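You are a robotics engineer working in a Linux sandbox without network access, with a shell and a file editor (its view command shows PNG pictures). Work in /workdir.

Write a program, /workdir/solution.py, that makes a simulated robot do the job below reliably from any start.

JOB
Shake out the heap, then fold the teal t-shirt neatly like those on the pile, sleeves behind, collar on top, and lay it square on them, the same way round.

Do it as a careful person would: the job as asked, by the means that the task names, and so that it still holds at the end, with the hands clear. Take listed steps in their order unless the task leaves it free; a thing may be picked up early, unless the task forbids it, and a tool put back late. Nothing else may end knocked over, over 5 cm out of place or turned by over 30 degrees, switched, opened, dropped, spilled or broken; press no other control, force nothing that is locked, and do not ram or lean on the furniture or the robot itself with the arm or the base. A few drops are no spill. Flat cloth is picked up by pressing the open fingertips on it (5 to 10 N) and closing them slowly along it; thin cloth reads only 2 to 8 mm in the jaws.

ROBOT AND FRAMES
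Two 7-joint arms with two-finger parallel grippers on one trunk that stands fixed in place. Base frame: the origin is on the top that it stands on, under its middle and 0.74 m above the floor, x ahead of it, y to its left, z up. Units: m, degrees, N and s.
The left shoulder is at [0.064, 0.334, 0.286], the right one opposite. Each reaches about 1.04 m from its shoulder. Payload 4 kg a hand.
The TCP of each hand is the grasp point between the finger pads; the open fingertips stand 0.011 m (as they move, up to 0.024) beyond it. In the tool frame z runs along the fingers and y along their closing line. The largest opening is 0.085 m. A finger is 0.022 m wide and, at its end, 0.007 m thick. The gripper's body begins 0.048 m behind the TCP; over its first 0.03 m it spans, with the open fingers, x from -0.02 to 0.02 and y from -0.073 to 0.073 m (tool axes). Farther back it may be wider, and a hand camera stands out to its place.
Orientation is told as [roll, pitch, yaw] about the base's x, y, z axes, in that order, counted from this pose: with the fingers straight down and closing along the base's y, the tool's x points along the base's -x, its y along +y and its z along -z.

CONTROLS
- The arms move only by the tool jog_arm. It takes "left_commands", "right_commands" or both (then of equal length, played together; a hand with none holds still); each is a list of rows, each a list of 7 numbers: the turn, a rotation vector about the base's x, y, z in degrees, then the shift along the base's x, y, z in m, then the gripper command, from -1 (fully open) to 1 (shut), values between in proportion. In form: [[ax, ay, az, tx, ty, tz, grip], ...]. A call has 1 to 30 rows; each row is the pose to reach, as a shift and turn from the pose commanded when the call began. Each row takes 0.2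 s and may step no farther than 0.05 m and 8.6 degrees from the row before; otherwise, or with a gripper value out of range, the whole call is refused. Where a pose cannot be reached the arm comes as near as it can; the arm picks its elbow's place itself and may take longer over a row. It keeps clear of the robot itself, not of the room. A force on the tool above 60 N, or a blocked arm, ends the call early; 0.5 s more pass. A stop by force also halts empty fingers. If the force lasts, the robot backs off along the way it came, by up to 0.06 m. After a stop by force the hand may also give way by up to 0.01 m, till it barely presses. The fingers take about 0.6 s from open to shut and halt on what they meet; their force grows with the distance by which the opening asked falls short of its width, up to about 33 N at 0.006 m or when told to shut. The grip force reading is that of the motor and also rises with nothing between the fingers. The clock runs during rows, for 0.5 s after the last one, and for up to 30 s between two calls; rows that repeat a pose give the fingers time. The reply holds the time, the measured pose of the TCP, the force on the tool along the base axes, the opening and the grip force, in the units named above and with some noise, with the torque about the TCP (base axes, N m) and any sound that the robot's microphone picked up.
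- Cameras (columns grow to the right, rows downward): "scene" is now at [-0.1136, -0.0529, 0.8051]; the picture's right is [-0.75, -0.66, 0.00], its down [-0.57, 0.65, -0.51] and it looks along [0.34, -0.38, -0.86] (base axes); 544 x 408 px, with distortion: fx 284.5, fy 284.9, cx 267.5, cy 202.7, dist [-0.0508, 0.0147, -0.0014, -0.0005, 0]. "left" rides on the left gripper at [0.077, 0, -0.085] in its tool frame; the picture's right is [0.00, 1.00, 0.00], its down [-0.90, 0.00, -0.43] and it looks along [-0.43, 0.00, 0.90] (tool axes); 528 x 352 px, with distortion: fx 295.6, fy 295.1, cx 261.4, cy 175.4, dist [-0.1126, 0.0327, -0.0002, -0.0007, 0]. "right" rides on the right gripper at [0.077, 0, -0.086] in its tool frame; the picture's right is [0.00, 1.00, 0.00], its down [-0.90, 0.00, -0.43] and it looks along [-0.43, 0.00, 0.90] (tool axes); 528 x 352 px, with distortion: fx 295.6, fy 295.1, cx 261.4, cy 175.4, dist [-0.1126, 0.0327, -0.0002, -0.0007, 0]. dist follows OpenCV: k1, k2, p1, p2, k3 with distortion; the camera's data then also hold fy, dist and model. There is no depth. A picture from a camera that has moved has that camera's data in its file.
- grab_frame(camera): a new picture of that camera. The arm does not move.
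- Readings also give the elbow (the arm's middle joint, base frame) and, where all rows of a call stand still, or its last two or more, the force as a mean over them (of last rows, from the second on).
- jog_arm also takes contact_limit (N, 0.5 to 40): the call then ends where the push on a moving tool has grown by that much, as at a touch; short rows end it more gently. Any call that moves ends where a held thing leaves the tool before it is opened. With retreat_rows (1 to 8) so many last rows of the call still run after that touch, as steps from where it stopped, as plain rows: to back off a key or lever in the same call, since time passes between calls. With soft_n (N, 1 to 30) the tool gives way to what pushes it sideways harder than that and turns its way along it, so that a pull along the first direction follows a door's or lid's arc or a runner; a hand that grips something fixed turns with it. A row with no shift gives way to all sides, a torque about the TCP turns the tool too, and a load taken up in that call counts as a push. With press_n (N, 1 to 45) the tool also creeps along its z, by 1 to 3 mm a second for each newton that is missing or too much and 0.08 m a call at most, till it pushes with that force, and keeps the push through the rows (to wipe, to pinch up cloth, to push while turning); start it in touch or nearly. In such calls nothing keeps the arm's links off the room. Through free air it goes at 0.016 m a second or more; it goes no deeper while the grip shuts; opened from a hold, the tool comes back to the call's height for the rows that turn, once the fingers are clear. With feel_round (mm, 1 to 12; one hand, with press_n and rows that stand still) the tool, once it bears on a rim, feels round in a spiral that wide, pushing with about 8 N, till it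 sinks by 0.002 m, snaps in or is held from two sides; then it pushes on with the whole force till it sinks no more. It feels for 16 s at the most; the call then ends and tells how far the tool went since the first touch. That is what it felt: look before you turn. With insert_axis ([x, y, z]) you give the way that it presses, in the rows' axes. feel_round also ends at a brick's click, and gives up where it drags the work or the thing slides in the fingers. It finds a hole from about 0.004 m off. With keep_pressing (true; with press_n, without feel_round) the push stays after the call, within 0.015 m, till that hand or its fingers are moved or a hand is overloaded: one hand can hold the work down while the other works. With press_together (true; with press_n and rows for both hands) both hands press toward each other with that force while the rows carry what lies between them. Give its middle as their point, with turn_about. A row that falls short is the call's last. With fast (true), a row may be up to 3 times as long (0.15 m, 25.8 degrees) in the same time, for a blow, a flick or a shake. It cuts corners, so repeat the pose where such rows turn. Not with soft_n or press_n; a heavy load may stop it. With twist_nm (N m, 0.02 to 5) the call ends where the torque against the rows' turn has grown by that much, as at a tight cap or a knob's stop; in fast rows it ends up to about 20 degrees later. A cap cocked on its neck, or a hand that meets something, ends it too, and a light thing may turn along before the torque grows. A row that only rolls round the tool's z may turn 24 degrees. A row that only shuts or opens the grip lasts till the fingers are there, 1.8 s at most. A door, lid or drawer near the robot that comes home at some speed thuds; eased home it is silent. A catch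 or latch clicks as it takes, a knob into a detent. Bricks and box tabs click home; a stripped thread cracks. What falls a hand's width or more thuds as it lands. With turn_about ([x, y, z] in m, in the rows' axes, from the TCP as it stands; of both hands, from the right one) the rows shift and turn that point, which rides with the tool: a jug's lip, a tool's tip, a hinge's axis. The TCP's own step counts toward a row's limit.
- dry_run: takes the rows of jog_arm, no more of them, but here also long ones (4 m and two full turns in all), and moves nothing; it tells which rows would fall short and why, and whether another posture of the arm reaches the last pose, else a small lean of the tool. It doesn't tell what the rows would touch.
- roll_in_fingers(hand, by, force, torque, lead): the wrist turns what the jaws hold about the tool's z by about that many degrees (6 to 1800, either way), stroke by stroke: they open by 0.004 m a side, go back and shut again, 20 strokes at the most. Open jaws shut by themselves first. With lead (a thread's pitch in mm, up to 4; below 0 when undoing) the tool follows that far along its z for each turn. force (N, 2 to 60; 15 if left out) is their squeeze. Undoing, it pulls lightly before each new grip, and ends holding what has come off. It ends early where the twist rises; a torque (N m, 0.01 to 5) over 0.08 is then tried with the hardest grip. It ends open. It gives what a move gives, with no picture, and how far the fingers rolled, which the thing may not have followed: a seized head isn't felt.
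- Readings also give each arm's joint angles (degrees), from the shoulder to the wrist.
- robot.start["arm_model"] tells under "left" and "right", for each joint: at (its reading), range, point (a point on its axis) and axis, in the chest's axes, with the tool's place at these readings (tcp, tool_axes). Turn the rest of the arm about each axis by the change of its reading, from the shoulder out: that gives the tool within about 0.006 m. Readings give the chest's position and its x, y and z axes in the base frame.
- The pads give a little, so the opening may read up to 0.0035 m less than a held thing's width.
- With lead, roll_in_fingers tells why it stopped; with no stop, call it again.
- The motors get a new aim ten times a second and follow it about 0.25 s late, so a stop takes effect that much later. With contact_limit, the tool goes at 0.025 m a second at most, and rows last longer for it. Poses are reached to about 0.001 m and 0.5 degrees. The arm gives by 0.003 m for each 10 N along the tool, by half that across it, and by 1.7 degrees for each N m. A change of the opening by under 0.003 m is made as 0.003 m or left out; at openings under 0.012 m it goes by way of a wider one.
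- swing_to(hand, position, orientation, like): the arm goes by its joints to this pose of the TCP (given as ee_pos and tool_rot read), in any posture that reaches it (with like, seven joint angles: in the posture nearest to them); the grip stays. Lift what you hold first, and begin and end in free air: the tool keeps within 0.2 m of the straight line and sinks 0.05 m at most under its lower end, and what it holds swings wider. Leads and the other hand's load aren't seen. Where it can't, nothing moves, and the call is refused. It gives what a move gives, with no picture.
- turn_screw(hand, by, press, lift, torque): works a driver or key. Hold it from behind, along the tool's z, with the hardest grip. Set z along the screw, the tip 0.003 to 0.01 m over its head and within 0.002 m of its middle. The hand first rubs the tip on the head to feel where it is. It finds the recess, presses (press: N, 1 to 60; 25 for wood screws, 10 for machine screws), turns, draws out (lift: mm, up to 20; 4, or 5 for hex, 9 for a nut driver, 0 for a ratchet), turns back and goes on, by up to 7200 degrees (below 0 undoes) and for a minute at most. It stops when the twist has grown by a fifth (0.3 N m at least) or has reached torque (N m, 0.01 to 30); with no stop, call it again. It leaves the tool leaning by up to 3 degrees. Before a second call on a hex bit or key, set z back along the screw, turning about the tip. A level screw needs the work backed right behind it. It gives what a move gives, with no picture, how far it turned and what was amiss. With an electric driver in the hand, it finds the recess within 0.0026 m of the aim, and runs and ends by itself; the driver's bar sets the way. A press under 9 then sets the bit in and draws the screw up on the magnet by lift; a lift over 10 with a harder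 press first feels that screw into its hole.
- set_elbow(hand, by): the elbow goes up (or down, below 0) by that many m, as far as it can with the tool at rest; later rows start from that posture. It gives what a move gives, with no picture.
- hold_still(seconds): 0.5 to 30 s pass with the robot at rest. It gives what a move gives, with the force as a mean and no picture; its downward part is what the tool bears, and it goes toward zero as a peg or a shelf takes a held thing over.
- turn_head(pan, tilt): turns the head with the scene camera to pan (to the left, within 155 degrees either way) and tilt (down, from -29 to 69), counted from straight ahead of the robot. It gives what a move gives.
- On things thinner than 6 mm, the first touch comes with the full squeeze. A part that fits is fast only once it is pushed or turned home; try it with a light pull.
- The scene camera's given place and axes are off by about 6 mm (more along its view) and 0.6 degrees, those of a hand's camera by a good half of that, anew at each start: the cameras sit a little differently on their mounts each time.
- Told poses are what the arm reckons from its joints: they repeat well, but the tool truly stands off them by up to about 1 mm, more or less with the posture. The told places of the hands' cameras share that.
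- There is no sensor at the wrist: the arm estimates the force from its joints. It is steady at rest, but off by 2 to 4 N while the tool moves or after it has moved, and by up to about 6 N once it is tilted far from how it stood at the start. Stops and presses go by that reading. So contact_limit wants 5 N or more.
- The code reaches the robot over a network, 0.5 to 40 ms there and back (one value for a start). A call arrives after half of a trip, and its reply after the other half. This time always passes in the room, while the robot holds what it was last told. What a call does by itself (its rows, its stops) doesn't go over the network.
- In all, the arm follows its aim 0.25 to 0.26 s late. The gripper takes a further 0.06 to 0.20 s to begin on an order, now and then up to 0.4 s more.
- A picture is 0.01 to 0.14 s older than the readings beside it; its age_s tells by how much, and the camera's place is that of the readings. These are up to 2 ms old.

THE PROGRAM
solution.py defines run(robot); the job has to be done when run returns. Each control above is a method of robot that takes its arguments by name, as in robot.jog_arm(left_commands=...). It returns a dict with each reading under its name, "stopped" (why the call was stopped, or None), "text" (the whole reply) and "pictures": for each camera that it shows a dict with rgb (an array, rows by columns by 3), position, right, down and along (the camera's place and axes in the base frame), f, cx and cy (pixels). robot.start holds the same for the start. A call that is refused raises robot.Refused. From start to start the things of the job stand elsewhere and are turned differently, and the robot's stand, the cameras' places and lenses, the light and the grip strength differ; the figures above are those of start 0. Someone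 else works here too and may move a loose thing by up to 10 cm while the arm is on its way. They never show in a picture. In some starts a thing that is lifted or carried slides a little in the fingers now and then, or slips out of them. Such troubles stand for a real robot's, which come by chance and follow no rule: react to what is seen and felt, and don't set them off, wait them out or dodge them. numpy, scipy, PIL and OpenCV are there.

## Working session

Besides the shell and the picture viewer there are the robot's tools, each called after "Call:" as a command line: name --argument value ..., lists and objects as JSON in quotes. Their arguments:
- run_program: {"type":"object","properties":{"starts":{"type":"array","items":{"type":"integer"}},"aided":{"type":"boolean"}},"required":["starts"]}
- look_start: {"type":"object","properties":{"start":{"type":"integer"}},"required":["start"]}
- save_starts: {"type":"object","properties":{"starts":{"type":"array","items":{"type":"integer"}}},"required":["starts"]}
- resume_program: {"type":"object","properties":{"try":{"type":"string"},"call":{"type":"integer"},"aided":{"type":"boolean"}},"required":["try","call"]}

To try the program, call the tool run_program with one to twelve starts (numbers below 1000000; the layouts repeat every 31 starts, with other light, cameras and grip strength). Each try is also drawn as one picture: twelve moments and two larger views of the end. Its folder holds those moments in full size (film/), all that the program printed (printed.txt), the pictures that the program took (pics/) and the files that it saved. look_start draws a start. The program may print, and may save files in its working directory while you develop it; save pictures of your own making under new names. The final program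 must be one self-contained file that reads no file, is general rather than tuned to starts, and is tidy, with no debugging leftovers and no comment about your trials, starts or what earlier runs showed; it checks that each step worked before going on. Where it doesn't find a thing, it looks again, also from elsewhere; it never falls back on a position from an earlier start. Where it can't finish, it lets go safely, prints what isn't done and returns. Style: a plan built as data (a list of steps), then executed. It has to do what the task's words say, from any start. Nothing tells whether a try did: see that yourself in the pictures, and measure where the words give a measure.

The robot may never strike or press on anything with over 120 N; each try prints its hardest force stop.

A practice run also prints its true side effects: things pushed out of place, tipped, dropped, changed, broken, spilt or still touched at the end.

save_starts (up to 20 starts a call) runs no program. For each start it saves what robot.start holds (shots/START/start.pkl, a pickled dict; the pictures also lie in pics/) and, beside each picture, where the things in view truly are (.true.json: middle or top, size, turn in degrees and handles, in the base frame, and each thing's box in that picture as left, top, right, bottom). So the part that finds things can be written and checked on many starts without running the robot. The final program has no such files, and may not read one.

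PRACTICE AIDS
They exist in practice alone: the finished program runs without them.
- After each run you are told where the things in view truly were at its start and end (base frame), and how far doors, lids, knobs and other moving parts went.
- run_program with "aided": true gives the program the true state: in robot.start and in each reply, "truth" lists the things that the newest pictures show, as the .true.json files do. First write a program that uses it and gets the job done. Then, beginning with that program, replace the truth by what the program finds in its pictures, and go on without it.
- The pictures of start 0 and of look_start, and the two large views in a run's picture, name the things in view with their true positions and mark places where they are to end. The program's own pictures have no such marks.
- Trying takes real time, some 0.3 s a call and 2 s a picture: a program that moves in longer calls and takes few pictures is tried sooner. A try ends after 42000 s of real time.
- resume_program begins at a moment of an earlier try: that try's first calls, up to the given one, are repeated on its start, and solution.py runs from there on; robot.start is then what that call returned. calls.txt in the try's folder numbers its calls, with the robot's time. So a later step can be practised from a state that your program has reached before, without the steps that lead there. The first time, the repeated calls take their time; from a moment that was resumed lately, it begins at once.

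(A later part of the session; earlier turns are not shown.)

```bash
cd /workdir/src; cat e_routes.py
```

```text
# ---------------------------------------------------------------- routes
# A flat shirt's frame has its origin at the neck, with s running to the hem.
# That of a folded one has it in the middle, with s running to the collar.

SHIRT_LENGTH = 0.43
SLEEVE_AT = 0.11                            # s of the sleeves' tips
HEM_HOLD, SLEEVE_HOLD = 0.305, 0.43         # between the hands, with the cloth taut
EASIEST = np.array([0.42, 0.0])             # the middle of what both hands reach
PINCH_GAP = 0.045
TIP_HEIGHT = 0.03                           # of the TCP, with the fingertips just clear


class Tune:
    side_lean, side_rise, side_open, side_z, side_sweep = 35, 0.05, 0.022, 0.015, 0.03
    side_gap, side_inset, side_pull, tip_inset, side_slide = 0.042, 0.005, 0.005, 0.022, 1.0
    hem_inset, lay_lean, hem_crease, sleeve_crease = 0.005, 30, -0.005, -0.012
    half_lean, half_rise, half_gap, half_inset, half_t, half_beyond = 0, 0.09, 0.045, 0.014, 0.067, 0.022
    half_sweep, half_z, half_wider, pile_fold, pile_draw = 0.035, 0.022, 0.0, 0.007, 0.042
    carry_at, carry_gap, carry_lean, carry_z, carry_sweep, carry_open, carry_t = 0.04, 0.07, 20, 0.047, 0.03, 0.03, 0.066
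    carry_free, carry_ahead, carry_gather, carry_over, carry_glide, carry_apart = 'free', 0.008, 0.25, 0.0, 0.0, 0.004
    tuck_to, tuck_lean, tuck_back = 0.03, 30, 0.005
    pile_at, pile_crease, least_out, pile_pull, pile_rise = 0.135, -0.016, 0.19, 0.02, 0.075
    push_cost, push_lean, push_z = 12, 25, 0.021
    trim, trims, trim_crease, neat = 0.02, 0, -0.008, 0.04


def ground(pile, xy, margin=0.0):
    return pile.top if np.min(pile.outside(xy)) < margin else 0.0


def fingertips(xy, yaw, gap):
    return Frame(xy, yaw).at(0.0, np.array([-1, 1]) * (gap / 2 + 0.004))


def on_one_level(pile, xy, inward, gap):
    """A pinch, moved along its closing line till it doesn't straddle the pile's edge."""
    for shift in sorted(np.arange(-0.01, 0.045, 0.005), key=abs):
        beside = pile.outside(fingertips(xy + shift * inward, bearing(inward) + 90, gap))
        if (beside > 0.016).all() or (beside < 0).all():
            return xy + shift * inward
    return xy


def pinch_keys(pile, xy, yaw, gap=PINCH_GAP, slack=0.0, thickness=0.0, slide=(0.0, 0.0)):
    low = ground(pile, fingertips(xy, yaw, gap), 0.012) + thickness + TIP_HEIGHT
    return [Key(lifted(xy + slide, z), yaw, gap, freedom='pinch', slack=slack, slide=np.array(slide))
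            for z in (max(HOVER, low + 0.12), low)]


def release_keys(last, gap, away=(0.0, 0.0)):
    """Open the fingers, sweep the cloth's edge flat with them and rise."""
    opened = replace(last, gap=gap)
    return [opened] + [replace(opened, point=last.point + lifted(away, z))
                       for z in (0.0, HOVER - TIP_HEIGHT)]


def hold_keys(holds, step=0.045, turn=0):
    """Keys for both hands from rows of middle x, y, z, the way faced and the hands' distance."""
    keys = {hand: [] for hand in HANDS}
    for *middle, facing, distance in holds:
        for hand, side in zip(HANDS, (0.5, -0.5)):
            point = middle + lifted(side * distance * heading(facing + 90), 0.0)
            keys[hand].append(Key(point, facing + 90 + turn, step=step))
    return keys


def blend(start, goal):
    """Holds that lead from one to another in short strides, turning the short way."""
    change = np.array(goal, float) - start
    change[3] = wrap(change[3])
    count = int(max(norm(change[:3]) / 0.16, abs(change[3]) / 40)) + 1
    return [start + change * (i + 1) / count for i in range(count)]


def clear_of_shoulders(hold, room=0.36):
    """A hold, moved out till neither hand is close to its own shoulder."""
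    hold = np.array(hold)
    for hand, (key,) in hold_keys([hold]).items():
        out = key.point[:2] - SHOULDER[hand][:2]
        hold[:2] += max(room - norm(out), 0) * unit(out)
    return hold


def joined(*parts):
    return {hand: [key for part in parts for key in part[hand]] for hand in parts[0]}


def arch_keys(pile, first, goal, thickness, rise, lean, sweep):
    """Carry an edge over in an arch from a key, and let it go with the wrist leaning ahead."""
    start, keys = first.point[:2], []
    ahead, last = unit(goal - start), ground(pile, goal, 0.025) + thickness + TIP_HEIGHT
    for share, up in ((0.08, 0.45), (0.3, 0.88), (0.55, 1.0), (0.82, 0.62), (1, 0)):
        z = first.point[2] + np.sqrt(share) * (last - first.point[2]) + up * rise
        keys.append(Key(lifted(start + share * (goal - start), z), first.yaw,
                        lean=share * lean * ahead, step=0.03))
    return keys + release_keys(keys[-1], Tune.side_open, sweep * ahead)


@dataclass
class Lay:
    """Laying a hanging shirt down along a frame, from where its low end first touches."""
    frame: Frame
    forward: bool       # whether the hands move the way that they face
    drop: float         # how far the shirt hangs down
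    run: float          # how far the hands travel
    width: float        # between the hands
    narrowed: float     # the most of that at the end
    on_pile: bool = False   # then the hands fold their corners in before they let go
    cost: float = 0.0

    def facing(self):
        return self.frame.angle + (0 if self.forward else 180)

    def turn(self):
        """Corners that are to be folded in are pinched along the hem, not across it."""
        return 90 * self.on_pile

    def lift_keys(self, grips, pile, slack):
        """Pinch two points (the left hand's first) and raise the shirt by them till it hangs."""
        line = grips[0] - grips[1]
        slide = unit(line) * PINCH_GAP / 2 * self.on_pile
        apart = norm(line) - PINCH_GAP * self.on_pile
        raised = np.array([*np.mean(grips, 0), 0.15, bearing(line) - 90, apart])
        hang = [*self.frame.at(0.13), self.drop + 0.045, self.facing(), apart]
        pinches = {hand: pinch_keys(pile, xy, bearing(line) + self.turn(), slack=slack, slide=side * slide)
                   for hand, xy, side in zip(HANDS, grips, (-1, 1))}
        rising = {hand: [replace(track[0], slack=0.7 * slack)]
                  for hand, track in hold_keys([raised], turn=self.turn()).items()}
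        return joined(pinches, rising, hold_keys(blend(raised, hang), turn=self.turn()))

    def lay_keys(self, pile, near=0.0):
        facing = near + wrap(self.facing() - near)
        last = 0.06 if self.narrowed < self.width else 0.037 + self.on_pile * (pile.top + 0.005)
        holds = [[*self.frame.at(0.0), self.drop + 0.04, facing, self.width]]
        for share in (0, 0.25, 0.5, 0.77, 1):
            height = (self.drop + 0.01) * (1 - share) + last * share ** 3
            width = self.width - max(self.width - self.narrowed, 0) * share ** 3
            holds.append([*self.frame.at(share * self.run), height, facing, width])
        keys = hold_keys(holds, 0.04, self.turn())
        ahead = heading(self.frame.angle)
        for track in keys.values():
            for key in track:
                key.point[2] = max(key.point[2], ground(pile, key.point[:2], 0.03) + 0.037)
            if not self.on_pile:
                track[-2].lean, track[-1].lean = 0.5 * Tune.lay_lean * ahead, Tune.lay_lean * ahead
                track += release_keys(track[-1], 0.03, 0.025 * ahead)
        return self.with_tucks(keys, pile) if self.on_pile else keys

    def with_tucks(self, keys, pile):
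        """Add keys that fold the held corners over onto the pile, one hand after the other."""
        for hand in HANDS:
            track, waiting = keys[hand], keys[other_hand(hand)]
            held = track[-1]
            side = np.sign(self.frame.of(held.point[:2])[1])
            outward = side * heading(self.frame.angle + 90)
            goal = self.frame.at(self.run - Tune.tuck_back, side * Tune.tuck_to)
            fold = arch_keys(pile, held, goal, Tune.side_z, 0.04, Tune.tuck_lean, Tune.side_sweep)
            track += fold + [replace(fold[-1], point=held.point + 0.14 * UP, lean=15 * outward)]
            waiting += [replace(waiting[-1], lean=-15 * outward)] * (len(fold) + 1)
        return keys

    def route(self, grips, pile, slack):
        """The whole way from the pinch to letting go, and how many of its keys are the lift."""
        lift = self.lift_keys(grips, pile, slack)
        keys = joined(lift, self.lay_keys(pile, lift['left'][-1].yaw - 90 - self.turn()))
        return solve(keys, pile), len(lift['left'])


def side_tracks(flat, side, edges, pile, on_pile=False):
    """Fold a side onto the back by one or two points of its edge: rows of s, t and the crease's t."""
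    tracks, gap, inward = [], Tune.side_gap, heading(flat.angle - 90 * side)
    pull, rise = (Tune.pile_pull, Tune.pile_rise) if on_pile else (Tune.side_pull, Tune.side_rise)
    for (s, out, crease), apart in zip(edges, (-pull, pull)):
        start = on_one_level(pile, flat.at(s, side * (out - Tune.side_inset)), inward, gap)
        way = max(2 * (side * flat.of(start)[1] - crease) - gap, out - crease)
        goal = start + way * inward + apart * heading(flat.angle)
        keys = pinch_keys(pile, start, flat.angle, gap, slide=Tune.side_slide * inward * gap / 2)
        tracks.append(keys + arch_keys(pile, keys[-1], goal, Tune.side_z, min(rise, 0.7 * way),
                                       Tune.side_lean, Tune.side_sweep))
    return tracks


def half_tracks(flat, shoulders, pile, hem=None):
    """Fold the collar half onto the hem half by the shoulders, given as (s, t).

    With no hem given, that half lies on the pile and is drawn back till the fold meets its edge.
    """
    tracks, gap = [], Tune.half_gap
    for s, t in shoulders:
        grip, wider = s + Tune.half_inset, np.sign(t) * Tune.half_wider
        keys = pinch_keys(pile, flat.at(grip, t), flat.angle + 90, gap)
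        if hem is None:
            free = pile.length + 0.006 - grip - gap / 2
            yaw = keys[0].yaw + wrap(pile.angle - flat.angle)
            back, up = (free + Tune.pile_draw) * heading(55)
            keys += [Key(lifted(flat.at(grip + 0.02, t), pile.top + 0.12), yaw, step=0.03),
                     Key(lifted(pile.at(-pile.length / 2 - back, t), pile.top + TIP_HEIGHT + up), yaw, step=0.02)]
            goal, rise = pile.at(free + Tune.pile_fold - pile.length / 2, t + wider), 0.03
        else:
            goal, rise = flat.at(hem + Tune.half_beyond - grip, t + wider), Tune.half_rise
        tracks.append(keys + arch_keys(pile, keys[-1], goal, Tune.half_z, rise, Tune.half_lean,
                                       Tune.half_sweep))
    return tracks


def carry_tracks(folded, pile, deeper=0.0):
    """Lift the folded shirt by its open end, through all layers, and lay it on the pile fold first."""
    gap, fold, apart = Tune.carry_gap, -folded.length / 2, 2 * Tune.carry_t + Tune.carry_apart
    grip = folded.length / 2 - Tune.carry_at - deeper
    hang = grip - Tune.carry_gather * gap - fold
    top = hang + pile.top + 0.06
    holds = [np.array([*folded.at(fold + share * hang), z + ground(pile, folded.origin), folded.angle, apart])
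             for share, z in ((0.85, 0.55 * hang), (0.35, hang + 0.01))]
    holds.append(np.array([*folded.at(fold + 0.25 * hang), top, folded.angle, apart]))
    across = blend(holds[-1], [*pile.at(fold + 0.008), top, pile.angle, apart])
    holds += [clear_of_shoulders(hold) for hold in across[:-1]] + across[-1:]
    for share, up in ((0.04, 1.0), (0.35, 0.86), (0.72, 0.55), (0.95 + Tune.carry_over, 0.2), (1.0, 0.0)):
        z = pile.top + Tune.carry_z + up * (hang - 0.035)
        holds.append([*pile.at(fold + share * (hang + Tune.carry_ahead)), z, holds[-1][3], apart])
    tracks, ahead = [], heading(pile.angle)
    for track, side in zip(hold_keys(holds, 0.03).values(), (1, -1)):
        keys = pinch_keys(pile, folded.at(grip, side * Tune.carry_t), folded.angle + 90, gap, thickness=0.012)
        for key, share in zip(track[-3:], (0.4, 0.8, 1)):
            key.lean = share * Tune.carry_lean * ahead
        track[-1].freedom = Tune.carry_free
        last = replace(track[-1], point=track[-1].point + lifted(Tune.carry_glide * ahead, 0.0), step=0.01 if Tune.carry_glide else 0.03)
        release = release_keys(last, Tune.carry_open, Tune.carry_sweep * ahead)
        release[-1].step = 0.03
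        tracks.append(keys + track + release)
    return tracks


def push_track(pile, goal):
    """Slide the pile along its length to a goal, with the open fingertips behind its lowest shirt."""
    way = np.sign(pile.of(goal.origin)[0])
    start, end = (box.at(-way * (box.length / 2 + room)) for box, room in ((pile, 0.035), (goal, 0.004)))
    behind = -way * heading(pile.angle)
    points = ([lifted(start + 0.02 * behind, HOVER)] + list(lifted(np.linspace(start, end, 4), Tune.push_z))
              + [lifted(end + 0.02 * behind, Tune.push_z), lifted(end + 0.05 * behind, HOVER)])
    return [Key(point, pile.angle, FULL_GAP, Tune.push_lean * behind, 'pinch', step=0.025) for point in points]


# ---------------------------------------------------------------- where to do it

def mirrored(points):
    return np.array([(s, side * t) for s, t in points for side in (1, -1)])


NECK_AT = 0.035                             # from where the hands start to lay the shirt
FLAT_EDGE = np.array([(0, 0.055), (0.04, 0.13), (0.11, 0.215), (0.17, 0.2), (0.22, 0.16),
                      (0.29, 0.16), (0.36, 0.16), (0.42, 0.16)]) + [NECK_AT, 0]
FLAT_GRIPS = mirrored([(0.03, 0.07), (0.11, 0.215), (0.4, 0.15), (0.43, 0.07)]) + [NECK_AT, 0]
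FOLDED_AT = 0.35                            # s of the middle of the folded shirt
FOLDED_EDGE = mirrored([(-0.115, 0.095), (0, 0.095), (0.115, 0.095), (0.115, 0)]) + [NECK_AT + FOLDED_AT, 0]
SHAKEN_RUN, SHAKEN_END = 0.29, 0.34         # the hands' way, and their distance at its end
SHAKEN_EDGE = np.array([(0.0, 0.15), (0.04, 0.16), (0.12, 0.16), (0.2, 0.16), (SHAKEN_RUN, 0.17)])
SHAKEN_HEM = mirrored([(0.042, 0.152)])


class Places:
    """Frames all over the table, in rows that follow the pile, with what speaks against each."""

    def __init__(self, table, pile, edge, grips, forward, turn):
        ticks = np.arange(-45, 46) * 0.02
        origins = pile.at(ticks[:, None], ticks[None, :]).reshape(-1, 2)
        origins = origins[(table.outside(origins) < 0.02) & (origins[:, 0] > 0) & (norm(origins) < 0.8)]
        angles = wrap(pile.angle + np.arange(0, 360, 10))
        self.origins = np.repeat(origins, len(angles), 0)
        self.angles = np.tile(angles, len(origins))
        middle = Frame(self.origins, self.angles).at(edge[:, 0].mean())
        askew = np.abs(wrap(self.angles + (0 if forward else 180) - 0.5 * bearing(middle)))
        keep = (askew < turn) & (table.outside(middle) < -0.1) & (middle[:, 0] > 0.1)
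        self.origins, self.angles = self.origins[keep], self.angles[keep]
        self.cloth, held = self.points(mirrored(np.vstack([edge, edge[1::2] / [1, 3]]))), self.points(grips)
        reach = np.stack([norm(held - SHOULDER[hand][:2]) for hand in HANDS])
        s, t = Frame(self.origins[:, None], self.angles[:, None]).of(POSTS[:, :2])
        beside = np.max([np.abs(t) - np.interp(s, *edge.T), edge[0, 0] - s, s - edge[-1, 0]], 0)
        self.cost = ((askew[keep] / 70) ** 2 + (norm(middle[keep] - EASIEST) / 0.3) ** 2
                     + ramp(table.outside(self.cloth), -0.04, 0.04).sum(-1)
                     + 2 * ramp(beside - POSTS[:, 2], 0.05, -0.01).sum(-1)
                     + (ramp(reach, 0.3, 0.13) + ramp(reach, 0.55, 0.75)).min(0).sum(-1)
                     + 0.3 * ramp(reach, 0.6, 0.95).max(0).sum(-1)
                     + ramp(norm(held[..., None, :] - POSTS[:, :2]) - POSTS[:, 2], 0.13, 0.05).sum((-1, -2)))

    def points(self, local):
        return Frame(self.origins[:, None], self.angles[:, None]).at(*local.T)

    def best(self, count, apart):
        """Some of the cheapest frames that aren't much alike, with their costs."""
        cost, found = self.cost.copy(), []
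        while len(found) < count and np.isfinite(cost).any():
            i = cost.argmin()
            found.append((Frame(self.origins[i], self.angles[i]), cost[i]))
            cost[(norm(self.origins - self.origins[i]) < apart)
                 & (np.abs(wrap(self.angles - self.angles[i])) < 15)] = np.inf
        return found


def cheapest(candidates, cost_of):
    """The candidate with the least sum of its given and its worked out cost."""
    best, least = None, np.inf
    for candidate, cost in candidates:
        if cost + 2.5 < least:
            cost += cost_of(candidate, least - cost)
            if cost < least:
                best, least = candidate, cost
    return best, least


def plan_pile_place(pile):
    """Where both hands reach the pile: as it stands, or else drawn nearer along its length."""
    def effort(place, _):
        landing = [track[-8:] for track in carry_tracks(place, place)]
        pushes = [] if place is pile else [push_track(pile, place), push_track(place, pile)]
        return 2 * solve_either(landing, place).cost + sum(solve_either([push]).cost for push in pushes)
    nearer = [(replace(pile, origin=pile.at(-way)), Tune.push_cost + 25 * way) for way in np.arange(0.1, 0.36, 0.05)]
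    return cheapest([(pile, 0.0)] + nearer, effort)[0]


def frames_over_pile(pile):
    """Frames that put the hem half on the pile, with costs for being short of square on it."""
    frames = []
    for short, aside, turn in itertools.product((0.045, 0.025, 0.005), (0.0, 0.012, -0.012), (0, -4, 4, -8, 8)):
        hem = Frame(pile.at(pile.length / 2 - short, 0.0), pile.angle + turn)
        frame = Frame(hem.at(-SHIRT_LENGTH, aside), hem.angle)
        posts = norm(frame.at(*FLAT_GRIPS.T)[:, None] - POSTS[:, :2]) - POSTS[:, 2]
        frames.append((frame, 8 + ((0.045 - short) / 0.025) ** 2 + (aside / 0.008) ** 2 + (turn / 2) ** 2
                       + 2 * ramp(posts, 0.07, 0.01).sum()))
    return sorted(frames, key=lambda pair: pair[1])[:14]


def plan_flat_lay(table, pile, place, forward):
    """Where to fold: clear of the pile if there is room, else with the hem half square on it."""
    def lay_at(frame):
        over = bool(pile.outside(frame.at(0.33)) < 0)
        return Lay(frame, forward, SHIRT_LENGTH, SHIRT_LENGTH, HEM_HOLD - 0.015 * over, np.inf, over)

    def effort(frame, enough):
        lay, flat = lay_at(frame), Frame(frame.at(NECK_AT), frame.angle)
        cost = solve(lay.lay_keys(pile), pile).cost
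        shoulders = [(0.02, Tune.half_t), (0.02, -Tune.half_t)]
        edges = [(Tune.pile_at, 0.19, 0.08)] if lay.on_pile else [(SLEEVE_AT, 0.21, 0.08), (0.39, 0.155, 0.09)]
        later = [(half_tracks(flat, shoulders, pile, None if lay.on_pile else SHIRT_LENGTH), pile)]
        later += [(side_tracks(flat, side, edges, pile, lay.on_pile), pile) for side in (1, -1)]
        if not lay.on_pile:
            folded = replace(pile, origin=flat.at(FOLDED_AT), angle=flat.angle)
            later.append((carry_tracks(folded, place), place))
        for tracks, obstacle in later:
            if cost < enough:
                cost += 0.5 * min(solve_either(tracks, obstacle).cost, 10 * TOO_HARD)
        return cost

    places = Places(table, pile, FLAT_EDGE, FLAT_GRIPS, forward, 85)
    places.cost += (ramp(pile.outside(places.cloth).min(-1), 0.05, 0.02)
                    + ramp(place.outside(places.points(FOLDED_EDGE)).min(-1), 0.07, 0.04))
    frame, cost = cheapest(places.best(8, 0.03), effort)
    if forward and cost > 2 * TOO_HARD:
        frame, cost = min((frame, cost), cheapest(frames_over_pile(pile), effort), key=lambda pair: pair[1])
    return frame and replace(lay_at(frame), cost=cost)


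def spreads(hem, face_up, flat_lays, pile, deeper=0.0):
    """The best way to take a hem by its corners and lay the shirt face down: cost, lay, route, count.

    The corners are the left and the right one as seen from outside the shirt.
    """
    across = unit(hem[0] - hem[1])
    options, homes = [], np.array([SHOULDER[hand][:2] for hand in HANDS])
    for order in sorted(([0, 1], [1, 0]), key=lambda order: (norm(hem[order] - homes) ** 2).sum()):
        lay = flat_lays[face_up == (order[0] == 0)]
        if lay and lay.cost < min([option[0] for option in options] + [8 * TOO_HARD]):
            back, aside = (0.018, 0.005 + deeper) if lay.on_pile else (Tune.hem_inset + deeper, 0.022)
            grips = hem + back * heading(bearing(across) - 90) + np.outer([-aside, aside], across)
            if lay.on_pile and face_up:     # the hem then doubles back under the fingers
                lay = replace(lay, drop=lay.drop - 0.025, run=lay.run - 0.035, cost=lay.cost + 2 * TOO_HARD)
            route, count = lay.route(grips[order], pile, 20)
            options.append((route.cost + lay.cost, lay, route, count))
    return min(options, key=lambda option: option[0], default=(np.inf, None, None, 0))


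def plan_shaken_lay(table, pile, flat_lays):
    """Where to lay the shaken shirt so that its hem can be taken, whichever side is up."""
    candidates = []
    for forward in (True, False):
        places = Places(table, pile, SHAKEN_EDGE, SHAKEN_HEM, forward, 110)
        hem = places.points(mirrored([(0.04, 0.16), (0.04, 0.08), (0.04, 0.0)])[:-1])
        ends = places.points(mirrored([(SHAKEN_RUN, SHAKEN_END / 2)])[::1 if forward else -1])
        reach = norm(ends - np.array([SHOULDER[hand][:2] for hand in HANDS]))
        places.cost += (ramp(pile.outside(hem), 0.09, 0.045).sum(-1)
                        + ramp(table.outside(hem), -0.06, 0.0).sum(-1)
                        + 0.4 * (pile.outside(places.cloth) < 0.04).sum(-1)
                        + 2 * (ramp(reach, 0.3, 0.13) + ramp(reach, 0.6, 0.8)).sum(-1))
        candidates += [(Lay(frame, forward, 0.31, SHAKEN_RUN, SLEEVE_HOLD, SHAKEN_END), cost)
                       for frame, cost in places.best(14, 0.1)]
    least = min(lay.cost for lay in flat_lays.values() if lay)
    faces = [False] if flat_lays[True].on_pile else [False, True]

    def effort(lay, enough):
        cost = solve(lay.lay_keys(pile), pile).cost
        for face_up in faces:
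            if cost < enough:
                cost += (spreads(lay.frame.at(*SHAKEN_HEM.T), face_up, flat_lays, pile)[0] - least) / len(faces)
        return cost

    lay, cost = cheapest(sorted(candidates, key=lambda pair: pair[1]), effort)
    return lay and replace(lay, cost=cost)
```

```bash
cd /workdir/src; cat f_steps.py g_plan.py z_dev.py v9.py
```

```text
# ---------------------------------------------------------------- the steps

STRETCH_FORCE = 5.0
SHAKE = [(0.1, -0.03), (-0.01, 0.005)] * 2 + [(0.0, 0.0)] * 3       # out and up, row by row
MOVED = 0.03
PRINT_AREA = 0.002          # of the print on a folded shirt, at the least
DOT_AREA = 0.0003           # this much of its lower dots shows that the front is up
PRINT_REACH = 0.24          # from the hem to just beyond the lowest dot
NEAT = 0.025                # how far size and edges may differ from the pile's


def ring(middle, radius):
    return middle + radius * heading(np.arange(0, 360, 30))


def bounds(points, margin):
    """Points round a cloud of points, a margin out from it."""
    ways = heading(np.arange(0, 360, 30))
    return points[(points @ ways.T).argmax(0)] + margin * ways


class Job:
    """What is known of the scene, and the steps that the plan is made of."""

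    def __init__(self, robot):
        self.rig = Rig(robot)
        self.table = self.pile = self.pile_view = None
        self.home = None            # where the pile stood at first
        self.place = None           # where it has to stand for both hands to reach it
        self.around = None          # points round the shirt, as last seen or laid
        self.shaken_lay = None      # where to lay it once it is shaken out
        self.flat_lays = {}         # where to lay it for folding, going forward or not
        self.view = None            # the newest view from above
        self.laid = None            # the frame along which it was last laid, from the hem
        self.flat = None            # the shirt's own frame, once it lies flat
        self.outline = None         # its edge, but for what the pile confuses
        self.folded = None          # its box, once it is folded
        self.on_pile = False        # whether its hem half lies on the pile
        self.deeper = 0.0           # how much farther in to pinch, after a miss

    # ---- looking

    def look(self, points, angle=0.0, height=CLOTH_HEIGHT, shun=None):
        hand = self.rig.stand_over(points, shun)
        middle = (points.min(0) + points.max(0)) / 2
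        self.view = TopView(self.rig.picture(hand), Frame(middle, angle), height)
        return self.view, hand

    def survey(self):
        """Find the table and all teal cloth with the head's camera; gives points round the cloth."""
        rig = self.rig
        pan, tilt = rig.state['head pan, tilt']
        for turn in (None, 0, 50, -50, 100, -100):
            if turn is not None:
                rig.travel({hand: rig.rests(hand)[-1] for hand in HANDS})
                rig.call('turn_head', pan=float(np.clip(pan + turn, -150, 150)), tilt=tilt)
            picture = rig.picture('scene')
            view = TopView(picture, Frame(np.zeros(2), 0.0), 0.02, half=1.0, cell=0.005)
            cloth = np.any([np.zeros_like(view.clear)] + view.pieces(view.teal), 0)
            if view.area(cloth) > 0.025 and norm(np.ptp(view.xy[cloth], axis=0)) > 0.3:
                self.table = self.table or find_table(picture)
                return bounds(view.xy[cloth], 0.04)
        raise Trouble("I can't see the heap and the pile")

    def folded_in(self, view, near):
        """The cells of the folded, printed shirt that lies nearest to a place."""
        found = [whole for whole in view.garments()
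                 if view.area(whole & view.printed) > PRINT_AREA and view.area(whole) < 0.075]
        if not found:
            raise Trouble("I can't make out a folded shirt", 'find')
        return min(found, key=lambda whole: norm(view.xy[whole].mean(0) - near))

    def measure_pile(self, near):
        """Find the pile's edges from above and, the first time, its height by touch."""
        view, _ = self.look(ring(near, 0.19), height=0.03)
        near = view.xy[self.folded_in(view, near)].mean(0)
        top = self.pile.top if self.pile else self.rig.feel_height(near)
        if top < 0.01:
            raise Trouble("the pile isn't where I saw it", 'find')
        view = TopView(view.picture, view.frame, 0.7 * top)
        whole = self.folded_in(view, near)
        to_collar = view.xy[whole].mean(0) - view.xy[whole & view.printed].mean(0)
        self.pile = replace(fit_box(view.outline(whole), bearing(to_collar), 20), top=top)
        self.pile_view = TopView(view.picture, self.pile, top, half=0.13)

    def shirt_in(self, view):
        """The loose shirt's cells, with those of the pile if it touches that."""
        pile = view.covered_by(self.pile, 0.012)
        parts = [part for part in view.pieces(view.cloth) if view.area(part & ~pile) > 0.004]
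        if not parts:
            raise Trouble("I can't see the shirt", 'find')
        return parts[0]

    def look_at_shirt(self, angle=0.0, height=CLOTH_HEIGHT):
        """A view of the whole shirt, taken anew from elsewhere if some of it is hidden."""
        shun = None
        for _ in range(3):
            view, hand = self.look(self.around, angle, height, shun)
            shirt = self.shirt_in(view)
            loose = shirt & ~view.covered_by(self.pile, 0.012)
            self.around = bounds(view.xy[shirt if self.on_pile else loose], 0.03)
            rim = view.morph(loose, cv2.MORPH_DILATE, 0.006) & ~view.morph(shirt, cv2.MORPH_DILATE, 0.002)
            if (~view.clear[rim]).mean() < 0.15:
                break
            shun = hand if shun is None else None
        outline = view.outline(shirt)
        self.outline = outline[~view.sample(view.covered_by(self.pile, 0.01), outline)]
        return view, shirt

    def front_is_up(self, view, shirt, hem):
        """Whether the print's lower dots show where they can't be the pile's; s runs from the hem."""
        s, t = hem.of(view.xy)
        own = ~view.covered_by(self.pile, 0.03) | (s < PRINT_REACH) & (np.abs(t) < 0.1)
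        return view.area(view.lower_print & shirt & own) > DOT_AREA

    def out(self, side, station):
        """How far the flat shirt's edge lies from its axis."""
        s, t = self.flat.of(self.outline)
        return farthest(side * t, s, station)

    def centre(self, stations):
        """Set the shirt's frame at its collar, midway between its sides."""
        for _ in range(2):
            self.flat = Frame(self.flat.at(self.flat.of(self.outline)[0].min()), self.flat.angle)
            middles = np.array([(self.out(1, s) - self.out(-1, s)) / 2 for s in stations])
            s, t = stations[np.isfinite(middles)], middles[np.isfinite(middles)]
            if len(s) < 2:
                raise Trouble("I can't make out the shirt's sides", 'shake')
            if self.on_pile:
                s, t = np.c_[np.array([s, t]), np.tile(self.flat.of(self.laid.origin), (2, 1)).T]
            slope = np.mean((s - s.mean()) * t) / (s.var() + 0.001)
            self.flat = Frame(self.flat.at(0.0, t.mean() - slope * s.mean()),
                              self.flat.angle + np.degrees(np.arctan(slope)))

    def hem_at(self, side, least):
        """How far along the shirt one of its hem's corners lies."""
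        s, t = self.flat.of(self.outline)
        return s[np.argmax(np.where(side * t > least, s + side * t, -1))]

    def shift_under(self, hand, xy):
        """By about how much the cloth round a point lies otherwise than in the last view."""
        then = self.view
        now = TopView(self.rig.picture(hand), Frame(xy, 0.0), then.height, half=0.1)
        seen = now.clear & then.sample(then.clear & ~then.covered_by(self.pile, 0.02), now.xy)
        differ = (now.teal != then.sample(then.teal, now.xy)) & seen & ~now.covered_by(self.pile, 0.02)
        return 2 * now.cell * ndimage.distance_transform_edt(differ)[norm(now.xy - xy) < 0.04].max()

    def free_corners(self, view, shirt):
        beside = ~view.covered_by(self.pile, 0.02)
        return [corner for corner in corners(view.outline(shirt)) if view.sample(beside, corner.point)]

    # ---- handling

    def hold(self):
        """The middle between the hands, the way that they face and their distance."""
        left, right = (self.rig.pose(hand)[:3] for hand in HANDS)
        return np.array([*(left + right) / 2, bearing(left - right) - 90, norm(left - right)])

    def route_on(self, keys):
        """A route that goes on from where the hands are, with the cameras on the same sides."""
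        for hand, track in keys.items():
            pose = self.rig.pose(hand)
            turn = 180 * round((pose[3] - track[0].yaw) / 180)
            here = Key(pose[:3], pose[3], lean=pose[4:], freedom='fixed')
            keys[hand] = [here] + [replace(key, yaw=key.yaw + turn) for key in track]
        return solve(keys, self.pile, turns=(0,))

    def stretch(self, lay):
        """Draw the hands apart till the cloth is taut; gives the hold."""
        for attempt in range(4):
            hold = self.hold()
            wider = hold_keys([[*hold[:4], lay.width + 0.1]], turn=lay.turn())
            self.rig.play(self.rig.rows(self.route_on(wider), 1), contact_limit=STRETCH_FORCE)
            self.check_hold(HANDS, 'drawn taut')
            if self.hold()[4] > 0.93 * lay.width or attempt and self.hold()[4] < hold[4] + 0.012:
                break
        return self.hold()

    def check_hold(self, hands, when):
        if not all(self.rig.holds(hand) for hand in hands):
            raise Trouble(f'the shirt slipped out as it was {when}', 'shake')

    def shake(self, hold, slack):
        rows, frame = {}, Frame(np.zeros(2), hold[3])
        way = np.sign(frame.of(EASIEST - hold[:2])[0]) or 1.0
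        for hand, inward in zip(HANDS, (-slack / 2, slack / 2)):
            moves = [lifted(frame.at(way * out, inward), up) for out, up in SHAKE]
            rows[hand] = np.r_[self.rig.pose(hand), 0] + np.pad(moves, ((0, 0), (0, 4)))
        self.rig.arrive(rows, fast=True)
        self.check_hold(HANDS, 'shaken')

    def grasp(self, route, firm=True):
        """Go over a route's pinches, see that the cloth is still there and take it."""
        self.rig.approach(route)
        for hand, keys in route.keys.items():
            if self.shift_under(hand, keys[1].point[:2]) > MOVED:
                raise Trouble('the shirt has been moved', 'find')
        self.rig.pinch(route, firm)

    def shake_and_lay(self, lay, route, lift_count):
        """Pick the shirt up by two points, draw it taut, shake it and lay it down."""
        rig = self.rig
        self.grasp(route)
        self.laid, self.on_pile = lay.frame, False
        self.around = bounds(lay.frame.at(*mirrored(FLAT_EDGE * [lay.run / SHIRT_LENGTH, 1]).T), 0.04)
        rig.follow(route, 2, lift_count)
        rig.raise_elbows()
        hold = self.stretch(lay)
        self.shake(hold, 0.012)
        lay = replace(lay, width=hold[4] - 0.008)
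        rig.follow(self.route_on(lay.lay_keys(self.pile, hold[3])), 1)

    def run_tracks(self, tracks, firm=True):
        route = solve_either(tracks, self.pile)
        self.grasp(route, firm)
        self.rig.follow(route, 2)

    def push_pile(self, goal):
        route = solve_either([push_track(self.pile, goal)])
        self.rig.approach(route)
        self.rig.follow(route, 1)
        self.pile = replace(self.pile, origin=self.pile.at(self.pile.of(goal.origin)[0]))

    def let_go(self):
        """Put down what the hands hold, open them and raise them clear of the cloth."""
        rig = self.rig
        holding = [hand for hand in HANDS if rig.holds(hand)]
        keys = {}
        for hand in HANDS:
            pose = rig.pose(hand)
            here = Key(pose[:3], pose[3], max(rig.gap[hand], 0.035), pose[4:])
            keys[hand] = [replace(here, point=lifted(pose[:2], max(pose[2], HOVER)))] * 4
            if hand in holding:
                low = replace(here, point=lifted(pose[:2], min(pose[2], 0.1)), gap=0.0)
                keys[hand] = [low] + release_keys(low, 0.035)
        rig.play(rig.rows(self.route_on(keys), 1))
        if holding:
            self.around = ring(np.mean([rig.pose(hand)[:2] for hand in holding], 0), 0.3)

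    # ---- steps

    def rest(self):
        if not self.rig.travel({hand: self.rig.rests(hand)[2] for hand in HANDS}):
            raise Trouble("the arms don't get to their rests")

    def find(self):
        view, _ = self.look(self.survey(), height=0.03)
        whole = self.folded_in(view, self.pile.origin if self.pile else view.frame.origin)
        self.measure_pile(view.xy[whole].mean(0))
        self.home = self.home or self.pile
        self.around = bounds(view.xy[self.shirt_in(view) & ~view.covered_by(self.pile, 0.025)], 0.04)
        self.place = plan_pile_place(self.pile)
        self.flat_lays = {forward: plan_flat_lay(self.table, self.pile, self.place, forward)
                          for forward in (True, False)}
        self.shaken_lay = any(self.flat_lays.values()) and plan_shaken_lay(self.table, self.pile, self.flat_lays)
        if not self.shaken_lay:
            raise Trouble('there is no room to spread the shirt')

    def shake_out(self):
        view, shirt = self.look_at_shirt()
        lay = self.shaken_lay
        pairs = sorted(itertools.combinations(self.free_corners(view, shirt), 2),
                       key=lambda pair: -norm(pair[0].point - pair[1].point))
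        if not pairs:
            raise Trouble("I can't see two corners to take the shirt by", 'find')
        grips = np.array([corner.point + (Tune.tip_inset + self.deeper) * corner.inward for corner in pairs[0]])
        route, count = min((lay.route(order, self.pile, 60) for order in (grips, grips[::-1])),
                           key=lambda option: option[0].cost)
        self.shake_and_lay(lay, route, count)

    def spread(self):
        view, shirt = self.look_at_shirt(self.laid.angle)
        s, t = self.laid.of(self.outline)
        low = s < s.min() + 0.12
        hem = np.array([self.outline[low][np.argmax(side * t[low] - 1.3 * s[low])] for side in (1, -1)])
        if not 0.25 < norm(hem[0] - hem[1]) < 0.35:
            raise Trouble("the hem doesn't lie out straight", 'shake')
        face_up = self.front_is_up(view, shirt, Frame(hem.mean(0), bearing(hem[0] - hem[1]) - 90))
        _, lay, route, count = spreads(hem, face_up, self.flat_lays, self.pile, self.deeper)
        if not lay:
            raise Trouble('the hem lies where the hands cannot get at it', 'shake')
        self.shake_and_lay(lay, route, count)
        self.flat, self.laid = lay.frame, Frame(lay.frame.at(lay.run), lay.frame.angle + 180)
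        self.on_pile = lay.on_pile

    def measure_flat(self):
        view, shirt = self.look_at_shirt(self.flat.angle)
        self.centre(np.r_[0.012, 0.02, 0.028, np.arange(0.23, 0.39, 0.02)[:0 if self.on_pile else None]])
        widths = np.array([self.out(1, s) + self.out(-1, s) for s in (0.06, 0.12, 0.25, 0.3, 0.36)])
        if self.on_pile:
            length, least = self.flat.of(self.laid.origin)[0] + 0.06, [0.18, 0.27, 0, 0, 0]
        else:
            length, least = np.mean([self.hem_at(side, 0.1) for side in (1, -1)]), [0.22, 0.31, 0.27, 0.27, 0.26]
< truncated lines 295-310 >
... if self.on_pile:
            tucked = np.nan_to_num(max(Tune.least_out - self.out(side, Tune.pile_at), 0))
            edges = [self.edge(side, Tune.pile_at, half + Tune.pile_crease - tucked / 2)]
        else:
            hem, edges = self.hem_at(side, 0.1), []
            for s, seen_at, crease, expected in ((SLEEVE_AT, SLEEVE_AT, Tune.sleeve_crease, -0.004),
                                                 (hem - 0.018, hem - 0.038, Tune.hem_crease, -0.004)):
                wide = self.out(-side, seen_at) - half - expected       # the other side, if it is folded
                edges.append(self.edge(side, s, half + crease - (wide if abs(wide) < 0.035 else 0.0)))
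        self.run_tracks(side_tracks(self.flat, side, edges, self.pile, self.on_pile), firm=False)
        self.look_at_shirt(self.flat.angle)

    def trim(self):
        """Tuck in what still sticks out beyond the strip's sides."""
        half, stations = self.pile.width / 2, np.arange(0.04, 0.14 if self.on_pile else 0.42, 0.01)
        for _ in range(Tune.trims):
            if not self.on_pile:
                self.centre(np.arange(0.23, 0.39, 0.02))
            out, side, station = max((np.nan_to_num(self.out(side, s)), side, s)
                                     for side in (1, -1) for s in stations)
            if out < half + Tune.trim:
                return
            edge = self.edge(side, station, half + Tune.trim_crease)
            self.run_tracks(side_tracks(self.flat, side, [edge], self.pile), firm=False)
            self.look_at_shirt(self.flat.angle)

    def fold_half(self):
        self.centre(np.arange(0.05, 0.15 if self.on_pile else 0.39, 0.02))
        s, t = self.flat.of(self.outline)
        shoulders = []
        for side in (1, -1):
            out = min(Tune.half_t, np.nan_to_num(self.out(side, 0.05), nan=1) - 0.014)
            shoulders.append((s[np.abs(t - side * out) < 0.003].min() + self.deeper / 2, side * out))
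        hem = None if self.on_pile else np.mean([self.hem_at(side, 0.04) for side in (1, -1)])
        self.run_tracks(half_tracks(self.flat, shoulders, self.pile, hem))
        self.around = ring(self.pile.origin if self.on_pile else self.flat.at(FOLDED_AT), 0.17)

    def measure_folded(self):
        view, _ = self.look_at_shirt(self.flat.angle, 0.018)
        whole = self.folded_in(view, self.flat.at(FOLDED_AT))
        self.folded = fit_box(view.outline(whole), self.flat.angle)
        if max(abs(self.folded.length - self.pile.length), abs(self.folded.width - self.pile.width)) > Tune.neat:
            raise Trouble("it hasn't come out the size of those on the pile", 'shake')

    def fetch_pile(self):
        """See where the pile stands now, and draw it nearer if one hand can't reach it there."""
        self.measure_pile(self.pile.origin)
        if abs(self.pile.of(self.place.origin)[0]) > 0.04:
            self.push_pile(self.place)
            self.measure_pile(self.pile.origin)

    def stack(self):
        self.run_tracks(carry_tracks(self.folded, self.pile, self.deeper))

    def check_stack(self):
        view, _ = self.look(ring(self.pile.origin, 0.19), self.pile.angle, self.pile.top + 0.018)
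        overhang = self.pile.outside(view.outline(self.folded_in(view, self.pile.origin))).max()
        top, misfit = view.locate(self.pile_view)
        return overhang, self.pile.of(top.origin), wrap(top.angle - self.pile.angle), misfit

    def return_pile(self):
        for _ in range(2):
            if self.home is None or abs(self.pile.of(self.home.origin)[0]) < 0.04:
                return
            self.push_pile(self.home)
            view, _ = self.look(ring(self.pile.origin, 0.19), self.pile.angle, self.pile.top)
            self.pile = replace(self.pile, origin=view.xy[self.folded_in(view, self.pile.origin)].mean(0))


# ---------------------------------------------------------------- the plan

@dataclass
class Step:
    name: str
    aim: str
    action: object
    fallback: str               # the step to go back to, unless the trouble names another
    arguments: tuple = ()
    beside_pile: bool = False   # left out where the shirt is folded on the pile itself


PLAN = [
    Step('ready', 'bring the arms into their working posture', Job.rest, 'find'),
    Step('find', 'find the heap and the pile', Job.find, 'find'),
    Step('shake', 'shake out the heap', Job.shake_out, 'shake'),
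    Step('spread', 'lay the shirt out face down', Job.spread, 'shake'),
    Step('measure', 'see that it lies flat', Job.measure_flat, 'shake'),
    Step('left side', 'fold one side and its sleeve onto the back', Job.fold_side, 'measure', (1,)),
    Step('right side', 'fold the other side onto the back', Job.fold_side, 'right side', (-1,)),
    Step('trim', 'tuck in what sticks out', Job.trim, 'half'),
    Step('half', 'fold it in half, collar on top', Job.fold_half, 'half'),
    Step('fetch', 'have the pile within reach of both hands', Job.fetch_pile, 'fetch', beside_pile=True),
    Step('size', "see that it has the pile's size", Job.measure_folded, 'shake', beside_pile=True),
    Step('stack', 'lay it square on the pile', Job.stack, 'size', beside_pile=True),
    Step('check', 'see that it lies square on the pile', Job.check_stack, 'check'),
    Step('return', 'leave the pile where it stood', Job.return_pile, 'return'),
    Step('clear', 'take the hands away', Job.rest, 'clear'),
]
MOST_SETBACKS = 2


def run(robot):
    job, names = Job(robot), [step.name for step in PLAN]
    index = setbacks = 0
    while index < len(PLAN):
        step = PLAN[index]
        try:
            if not (step.beside_pile and job.on_pile):
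                step.action(job, *step.arguments)
            index, job.deeper = index + 1, 0.0
        except Trouble as trouble:
            setbacks += 1
            with suppress(Trouble):
                job.let_go()
            if setbacks > MOST_SETBACKS:
                with suppress(Trouble):
                    job.return_pile()
                print(f'Giving up, as {trouble}. Not done:', '; '.join(s.aim for s in PLAN[index:]))
                return
            if isinstance(trouble, Missed):
                job.deeper += 0.012
            else:
                index = names.index(trouble.then or step.fallback)

# ================================================================ DEV
import time, traceback
_LOG=open('log.txt','w',buffering=1); _T0=time.time(); _JOB=[None]; _N=[0]; _STEP=['']; _CALLS=[0]; _RESUME=[None]
def _r(x):
    if isinstance(x,np.ndarray): return np.round(x,3).tolist()
    if isinstance(x,(float,np.floating)): return round(float(x),3)
    return x
def log(*a):
    t=_JOB[0].rig.state['time_s'] if _JOB[0] else 0
    print('%6.1f %5.0f'%(t,time.time()-_T0),*[_r(x) for x in a],file=_LOG)
def _hands(rig):
    return ' '.join('%s w%.4f g%.0f z%.3f F%s'%(h[0],rig.state[h+'_width'],rig.state[h+'_gripper_force'],rig.state[h+'_ee_pos'][2],rig.state[h+'_contact_force']) for h in HANDS)
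_call=Rig.call
def _call2(self,name,**a):
    try: out=_call(self,name,**a)
    except Trouble as e: log('   REFUSED',name,a.get('hand'),_r(np.array(a.get('position',0))),str(e)[:260]); raise
    _CALLS[0]+=1
    if out.get('stopped'): log('   STOP',name,out['stopped'][:120])
    for l in out.get('text','').split('\n'):
        if name!='set_elbow' and 'out of reach' in l or 'sound' in l or 'heard' in l or 'short' in l: log('   NOTE',l[:200])
    if name=='set_elbow' or name=='swing_to' and self.elbow_drift(a['hand'])>0.03: log('  ',name,a['hand'],self.elbow_drift(a['hand']),self.state[a['hand']+'_joint angles'])
    if name=='jog_arm':
        for h in HANDS:
            e=norm(Arm(h,self.pose(h)).elbow-self.state[h+'_elbow'])
            if e>0.13 and h+'_commands' in a: log('   elbow off',h,e,'twist',round(float(Arm(h,self.pose(h)).twist)),self.state[h+'_joint angles'])
    if name=='grab_frame' and self.state.get(a['camera']+'_ee_pos',[0,0,1])[2]>0.22:
        for t in out.get('truth') or []:
            if t['name']=='teal t-shirt': log('   truth own',t['own_corners'],'neck',t['neck'],'top',t['top_z'],'open',t['lies_open'],*(['corners',t['corners']] if _STEP[0] in ('size','check','return') else []))
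    return out
Rig.call=_call2
def _after(cls,name,f):
    g=getattr(cls,name)
    def w(self,*a,**k):
        out=g(self,*a,**k); f(self,out,*a,**k); return out
    setattr(cls,name,w)
_after(Rig,'work_fingers',lambda s,o,h,g,**k:len(g)>1 and log('   regrip',_hands(s)))
_after(Rig,'pinch',lambda s,o,*a,**k:log('   pinched',_hands(s)))
_after(Job,'stretch',lambda s,o,*a:log('   taut',o[4],_hands(s.rig)))
_after(Job,'measure_pile',lambda s,o,*a:log('   pile',s.pile.origin,s.pile.angle,s.pile.length,s.pile.width,s.pile.top))
_fb=fit_box
def fit_box(*a):
    f=_fb(*a); log('   box',f.origin,f.angle,f.length,f.width,'sticks',f.outside(a[0]).max()); return f
_after(Job,'check_stack',lambda s,o,*a:log('   RESULT',o))
_after(Job,'front_is_up',lambda s,o,*a:log('   front up',o))
_after(Rig,'feel_height',lambda s,o,*a:log('   felt',o))
_app=Rig.approach
def _app2(self,route):
    log('   route %.1f'%route.cost,*['%s at %s yaw %.0f lean %.0f/%.0f'%(h[0],_r(p[1,:2]),p[1,3],norm(p[1,4:]),norm(p[:,4:]).max()) for h,p in route.poses.items()])
    if _JOB[0] is not None and getattr(_JOB[0],'_view',None) is not None:
        v,name=_JOB[0]._view; im=cv2.imread(name)
        if im is not None:
            for h,p in route.poses.items():
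                def px(xy): return tuple(int(round((v.ticks[-1]-c)/v.cell)) for c in v.frame.of(xy)[::-1])
                d=0.022*heading(p[1,3]+90); cv2.line(im,px(p[1,:2]-d),px(p[1,:2]+d),(0,0,255) if h=='left' else (255,0,255),1)
                cv2.circle(im,px(p[1,:2]),2,(0,0,255),-1)
            cv2.imwrite(name,im)
    return _app(self,route)
Rig.approach=_app2
def _saved(job,out,*a,**k):
    v=out[0]; _N[0]+=1; name='v%02d_%s.png'%(_N[0],_STEP[0].replace(' ',''))
    im=v.rgb[...,::-1].astype(np.uint8).copy(); im[~v.clear]//=2
    if job.pile is not None: im[(np.abs(job.pile.outside(v.xy))<0.001)&(np.indices(im.shape[:2]).sum(0)%6<2)]=(0,255,255)
    cv2.imwrite(name,im[::-1,::-1]); job._view=(v,name); log('   look',name,out[1],'eye',v.picture.position)
_after(Job,'look',_saved)
def _widths(job,*a,**k):
    s,t=job.flat.of(job.outline)
    log('   outline s',s.min(),s.max(),' '.join('%.2f:%.0f/%.0f'%(st,-1000*job.out(-1,st),1000*job.out(1,st)) for st in (0.03,0.06,0.12,0.18,0.24,0.3,0.36,0.4)))
_after(Job,'fold_side',_widths); _after(Job,'centre',_widths); _after(Job,'trim',_widths)
_after(Job,'shift_under',lambda s,o,*a:log('   shift',a[0],o))
import pickle,dataclasses
def _pack(x):
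    if dataclasses.is_dataclass(x): return ('DC',type(x).__name__,{k:_pack(v) for k,v in vars(x).items()})
    if isinstance(x,TopView): return ('TV',{k:v for k,v in x.picture.data.items()},x.picture.clear>0,_pack(x.frame),x.height,-x.ticks[0],x.cell)
    if isinstance(x,dict): return {k:_pack(v) for k,v in x.items()}
    return x
def _unpack(x):
    if isinstance(x,tuple) and x and isinstance(x[0],str) and x[0]=='DC':
        c=globals()[x[1]]; names={f.name for f in dataclasses.fields(c)}; return c(**{k:_unpack(v) for k,v in x[2].items() if k in names})
    if isinstance(x,tuple) and x and isinstance(x[0],str) and x[0]=='TV':
        p=Picture(x[1],BODY_BALLS[:1,:3],[0],False); p.clear=x[2].astype(np.float32); return TopView(p,_unpack(x[3]),x[4],x[5],x[6])
    if isinstance(x,dict): return {k:_unpack(v) for k,v in x.items()}
    return x
def _dump(job,name):
    pickle.dump(_pack({k:v for k,v in vars(job).items() if k not in ('rig','_view')}),open(name,'wb'))
def resume(run,call,step,**over):
    def load(job):
        vars(job).update(_unpack(pickle.load(open('/workdir/runs/%s/state_%03d.pkl'%(run,call),'rb')))); vars(job).update(over); _CALLS[0]=call
    _RESUME[0]=(load,step)
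def _trace(rig,tag):
    out=rig.robot.grab_frame(camera='scene'); _CALLS[0]+=1; _N[0]+=1
    cv2.imwrite('s%02d_%s.png'%(_N[0],tag),np.array(out['pictures']['scene']['rgb'])[...,::-1])
    t=[t for t in out.get('truth') or [] if t['name']=='teal t-shirt']
    log('   trace',tag,*[(h[0],_r(rig.pose(h)[:3]),_r(rig.pose(h)[3:].round())) for h in HANDS],*[(k,t[0][k]) for k in ('centre','neck','corners') if t])
for _s in PLAN:
    def _mk(st):
        def act(job,*a):
            _JOB[0]=job
            if _RESUME[0]:
                if _RESUME[0][1]!=st.name: return None
                _RESUME[0][0](job); _RESUME[0]=None
            _STEP[0]=st.name; log('STEP',st.name,'after call',_CALLS[0]); _dump(job,'state_%03d.pkl'%_CALLS[0])
            try: return getattr(job,name)(*a)
            except Trouble as e: log('TROUBLE',e,'->',e.then,_hands(job.rig)); raise
            except Exception: log(traceback.format_exc()); raise
        name=st.action.__name__; return act
    _s.action=_mk(_s)
_IDS=@IDS@
def which(robot):
    t=[t for t in robot.start.get('truth') or [] if 'folded' in t['name']]
    if not t: return -1
    return min(_IDS,key=lambda s:np.abs(np.array(_IDS[s])-t[0]['centre'][:2]).sum())
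_run=run
def run(robot):
    if 'variant' in globals(): variant(which(robot))
    _run(robot); log('END')
def _aim(job,*a,**k):
    log('   lays',{k:(_r(v.frame.origin),_r(v.frame.angle),v.forward,v.on_pile,_r(v.cost)) for k,v in dict(job.flat_lays,shaken=job.shaken_lay).items() if v},'place',job.place.origin)
_after(Job,'find',_aim)
def _close(job,*a,**k):
    rig,pile=job.rig,job.pile
    if not hasattr(rig.robot,'dry_run'): return
    opts=[(float(Arm(h,p).strain(pile))+abs(w)/60+abs(l-30)/10,h,p) for h in HANDS for w in (0,30,-30,60,-60) for l in (30,15,0)
          for p in [np.r_[pile.at(0.09)+(0.05+l/300)*heading(pile.angle+w),0.15+(30-l)/500,pile.angle+w,l*heading(pile.angle+w)]]]
    c,h,p=min(opts,key=lambda o:o[0])
    if rig.travel({h:p,other_hand(h):rig.rests(other_hand(h))[2]}):
        cv2.imwrite('close.png',rig.picture(h).rgb[...,::-1].astype(np.uint8))
        q=p.copy(); q[2]+=0.1; rig.swing(h,q)
_after(Job,'check_stack',_close)
_IN=dict(carry_at=0.052,carry_gap=0.055,carry_lean=-25,carry_z=0.043,carry_open=0.055,carry_glide=0.025,carry_sweep=0.0,carry_over=0.04)
_LONG=dict(half_beyond=0.04,carry_at=0.065,carry_gap=0.06)
_V={5:{},
    7:dict(_IN,**_LONG),
    8:_IN,
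    9:dict(_IN,carry_lean=0,carry_open=0.07,carry_glide=0.03,carry_z=0.04),
    10:dict(half_beyond=0.004,carry_at=0.03,carry_gap=0.055,carry_lean=-25,carry_open=0.05,carry_glide=0.022,carry_sweep=0.0),
    12:dict(_IN,**_LONG,carry_open=0.03,carry_glide=0.0,carry_sweep=0.035,carry_z=0.05),
    1:{},
    2:dict(pile_rise=0.05,side_slide=0.0),
    4:dict(pile_at=0.11,pile_crease=-0.02),
    6:dict(tuck_to=0.018),
    18:dict(pile_at=0.15,pile_rise=0.09,pile_pull=0.028),
    21:dict(pile_at=0.125,tuck_to=0.018,side_slide=0.0,pile_crease=-0.02)}
def variant(s):
    d=_V.get(s,{})
    for k,x in d.items(): setattr(Tune,k,x)
    log('variant',s,d)
MOST_SETBACKS=1
```

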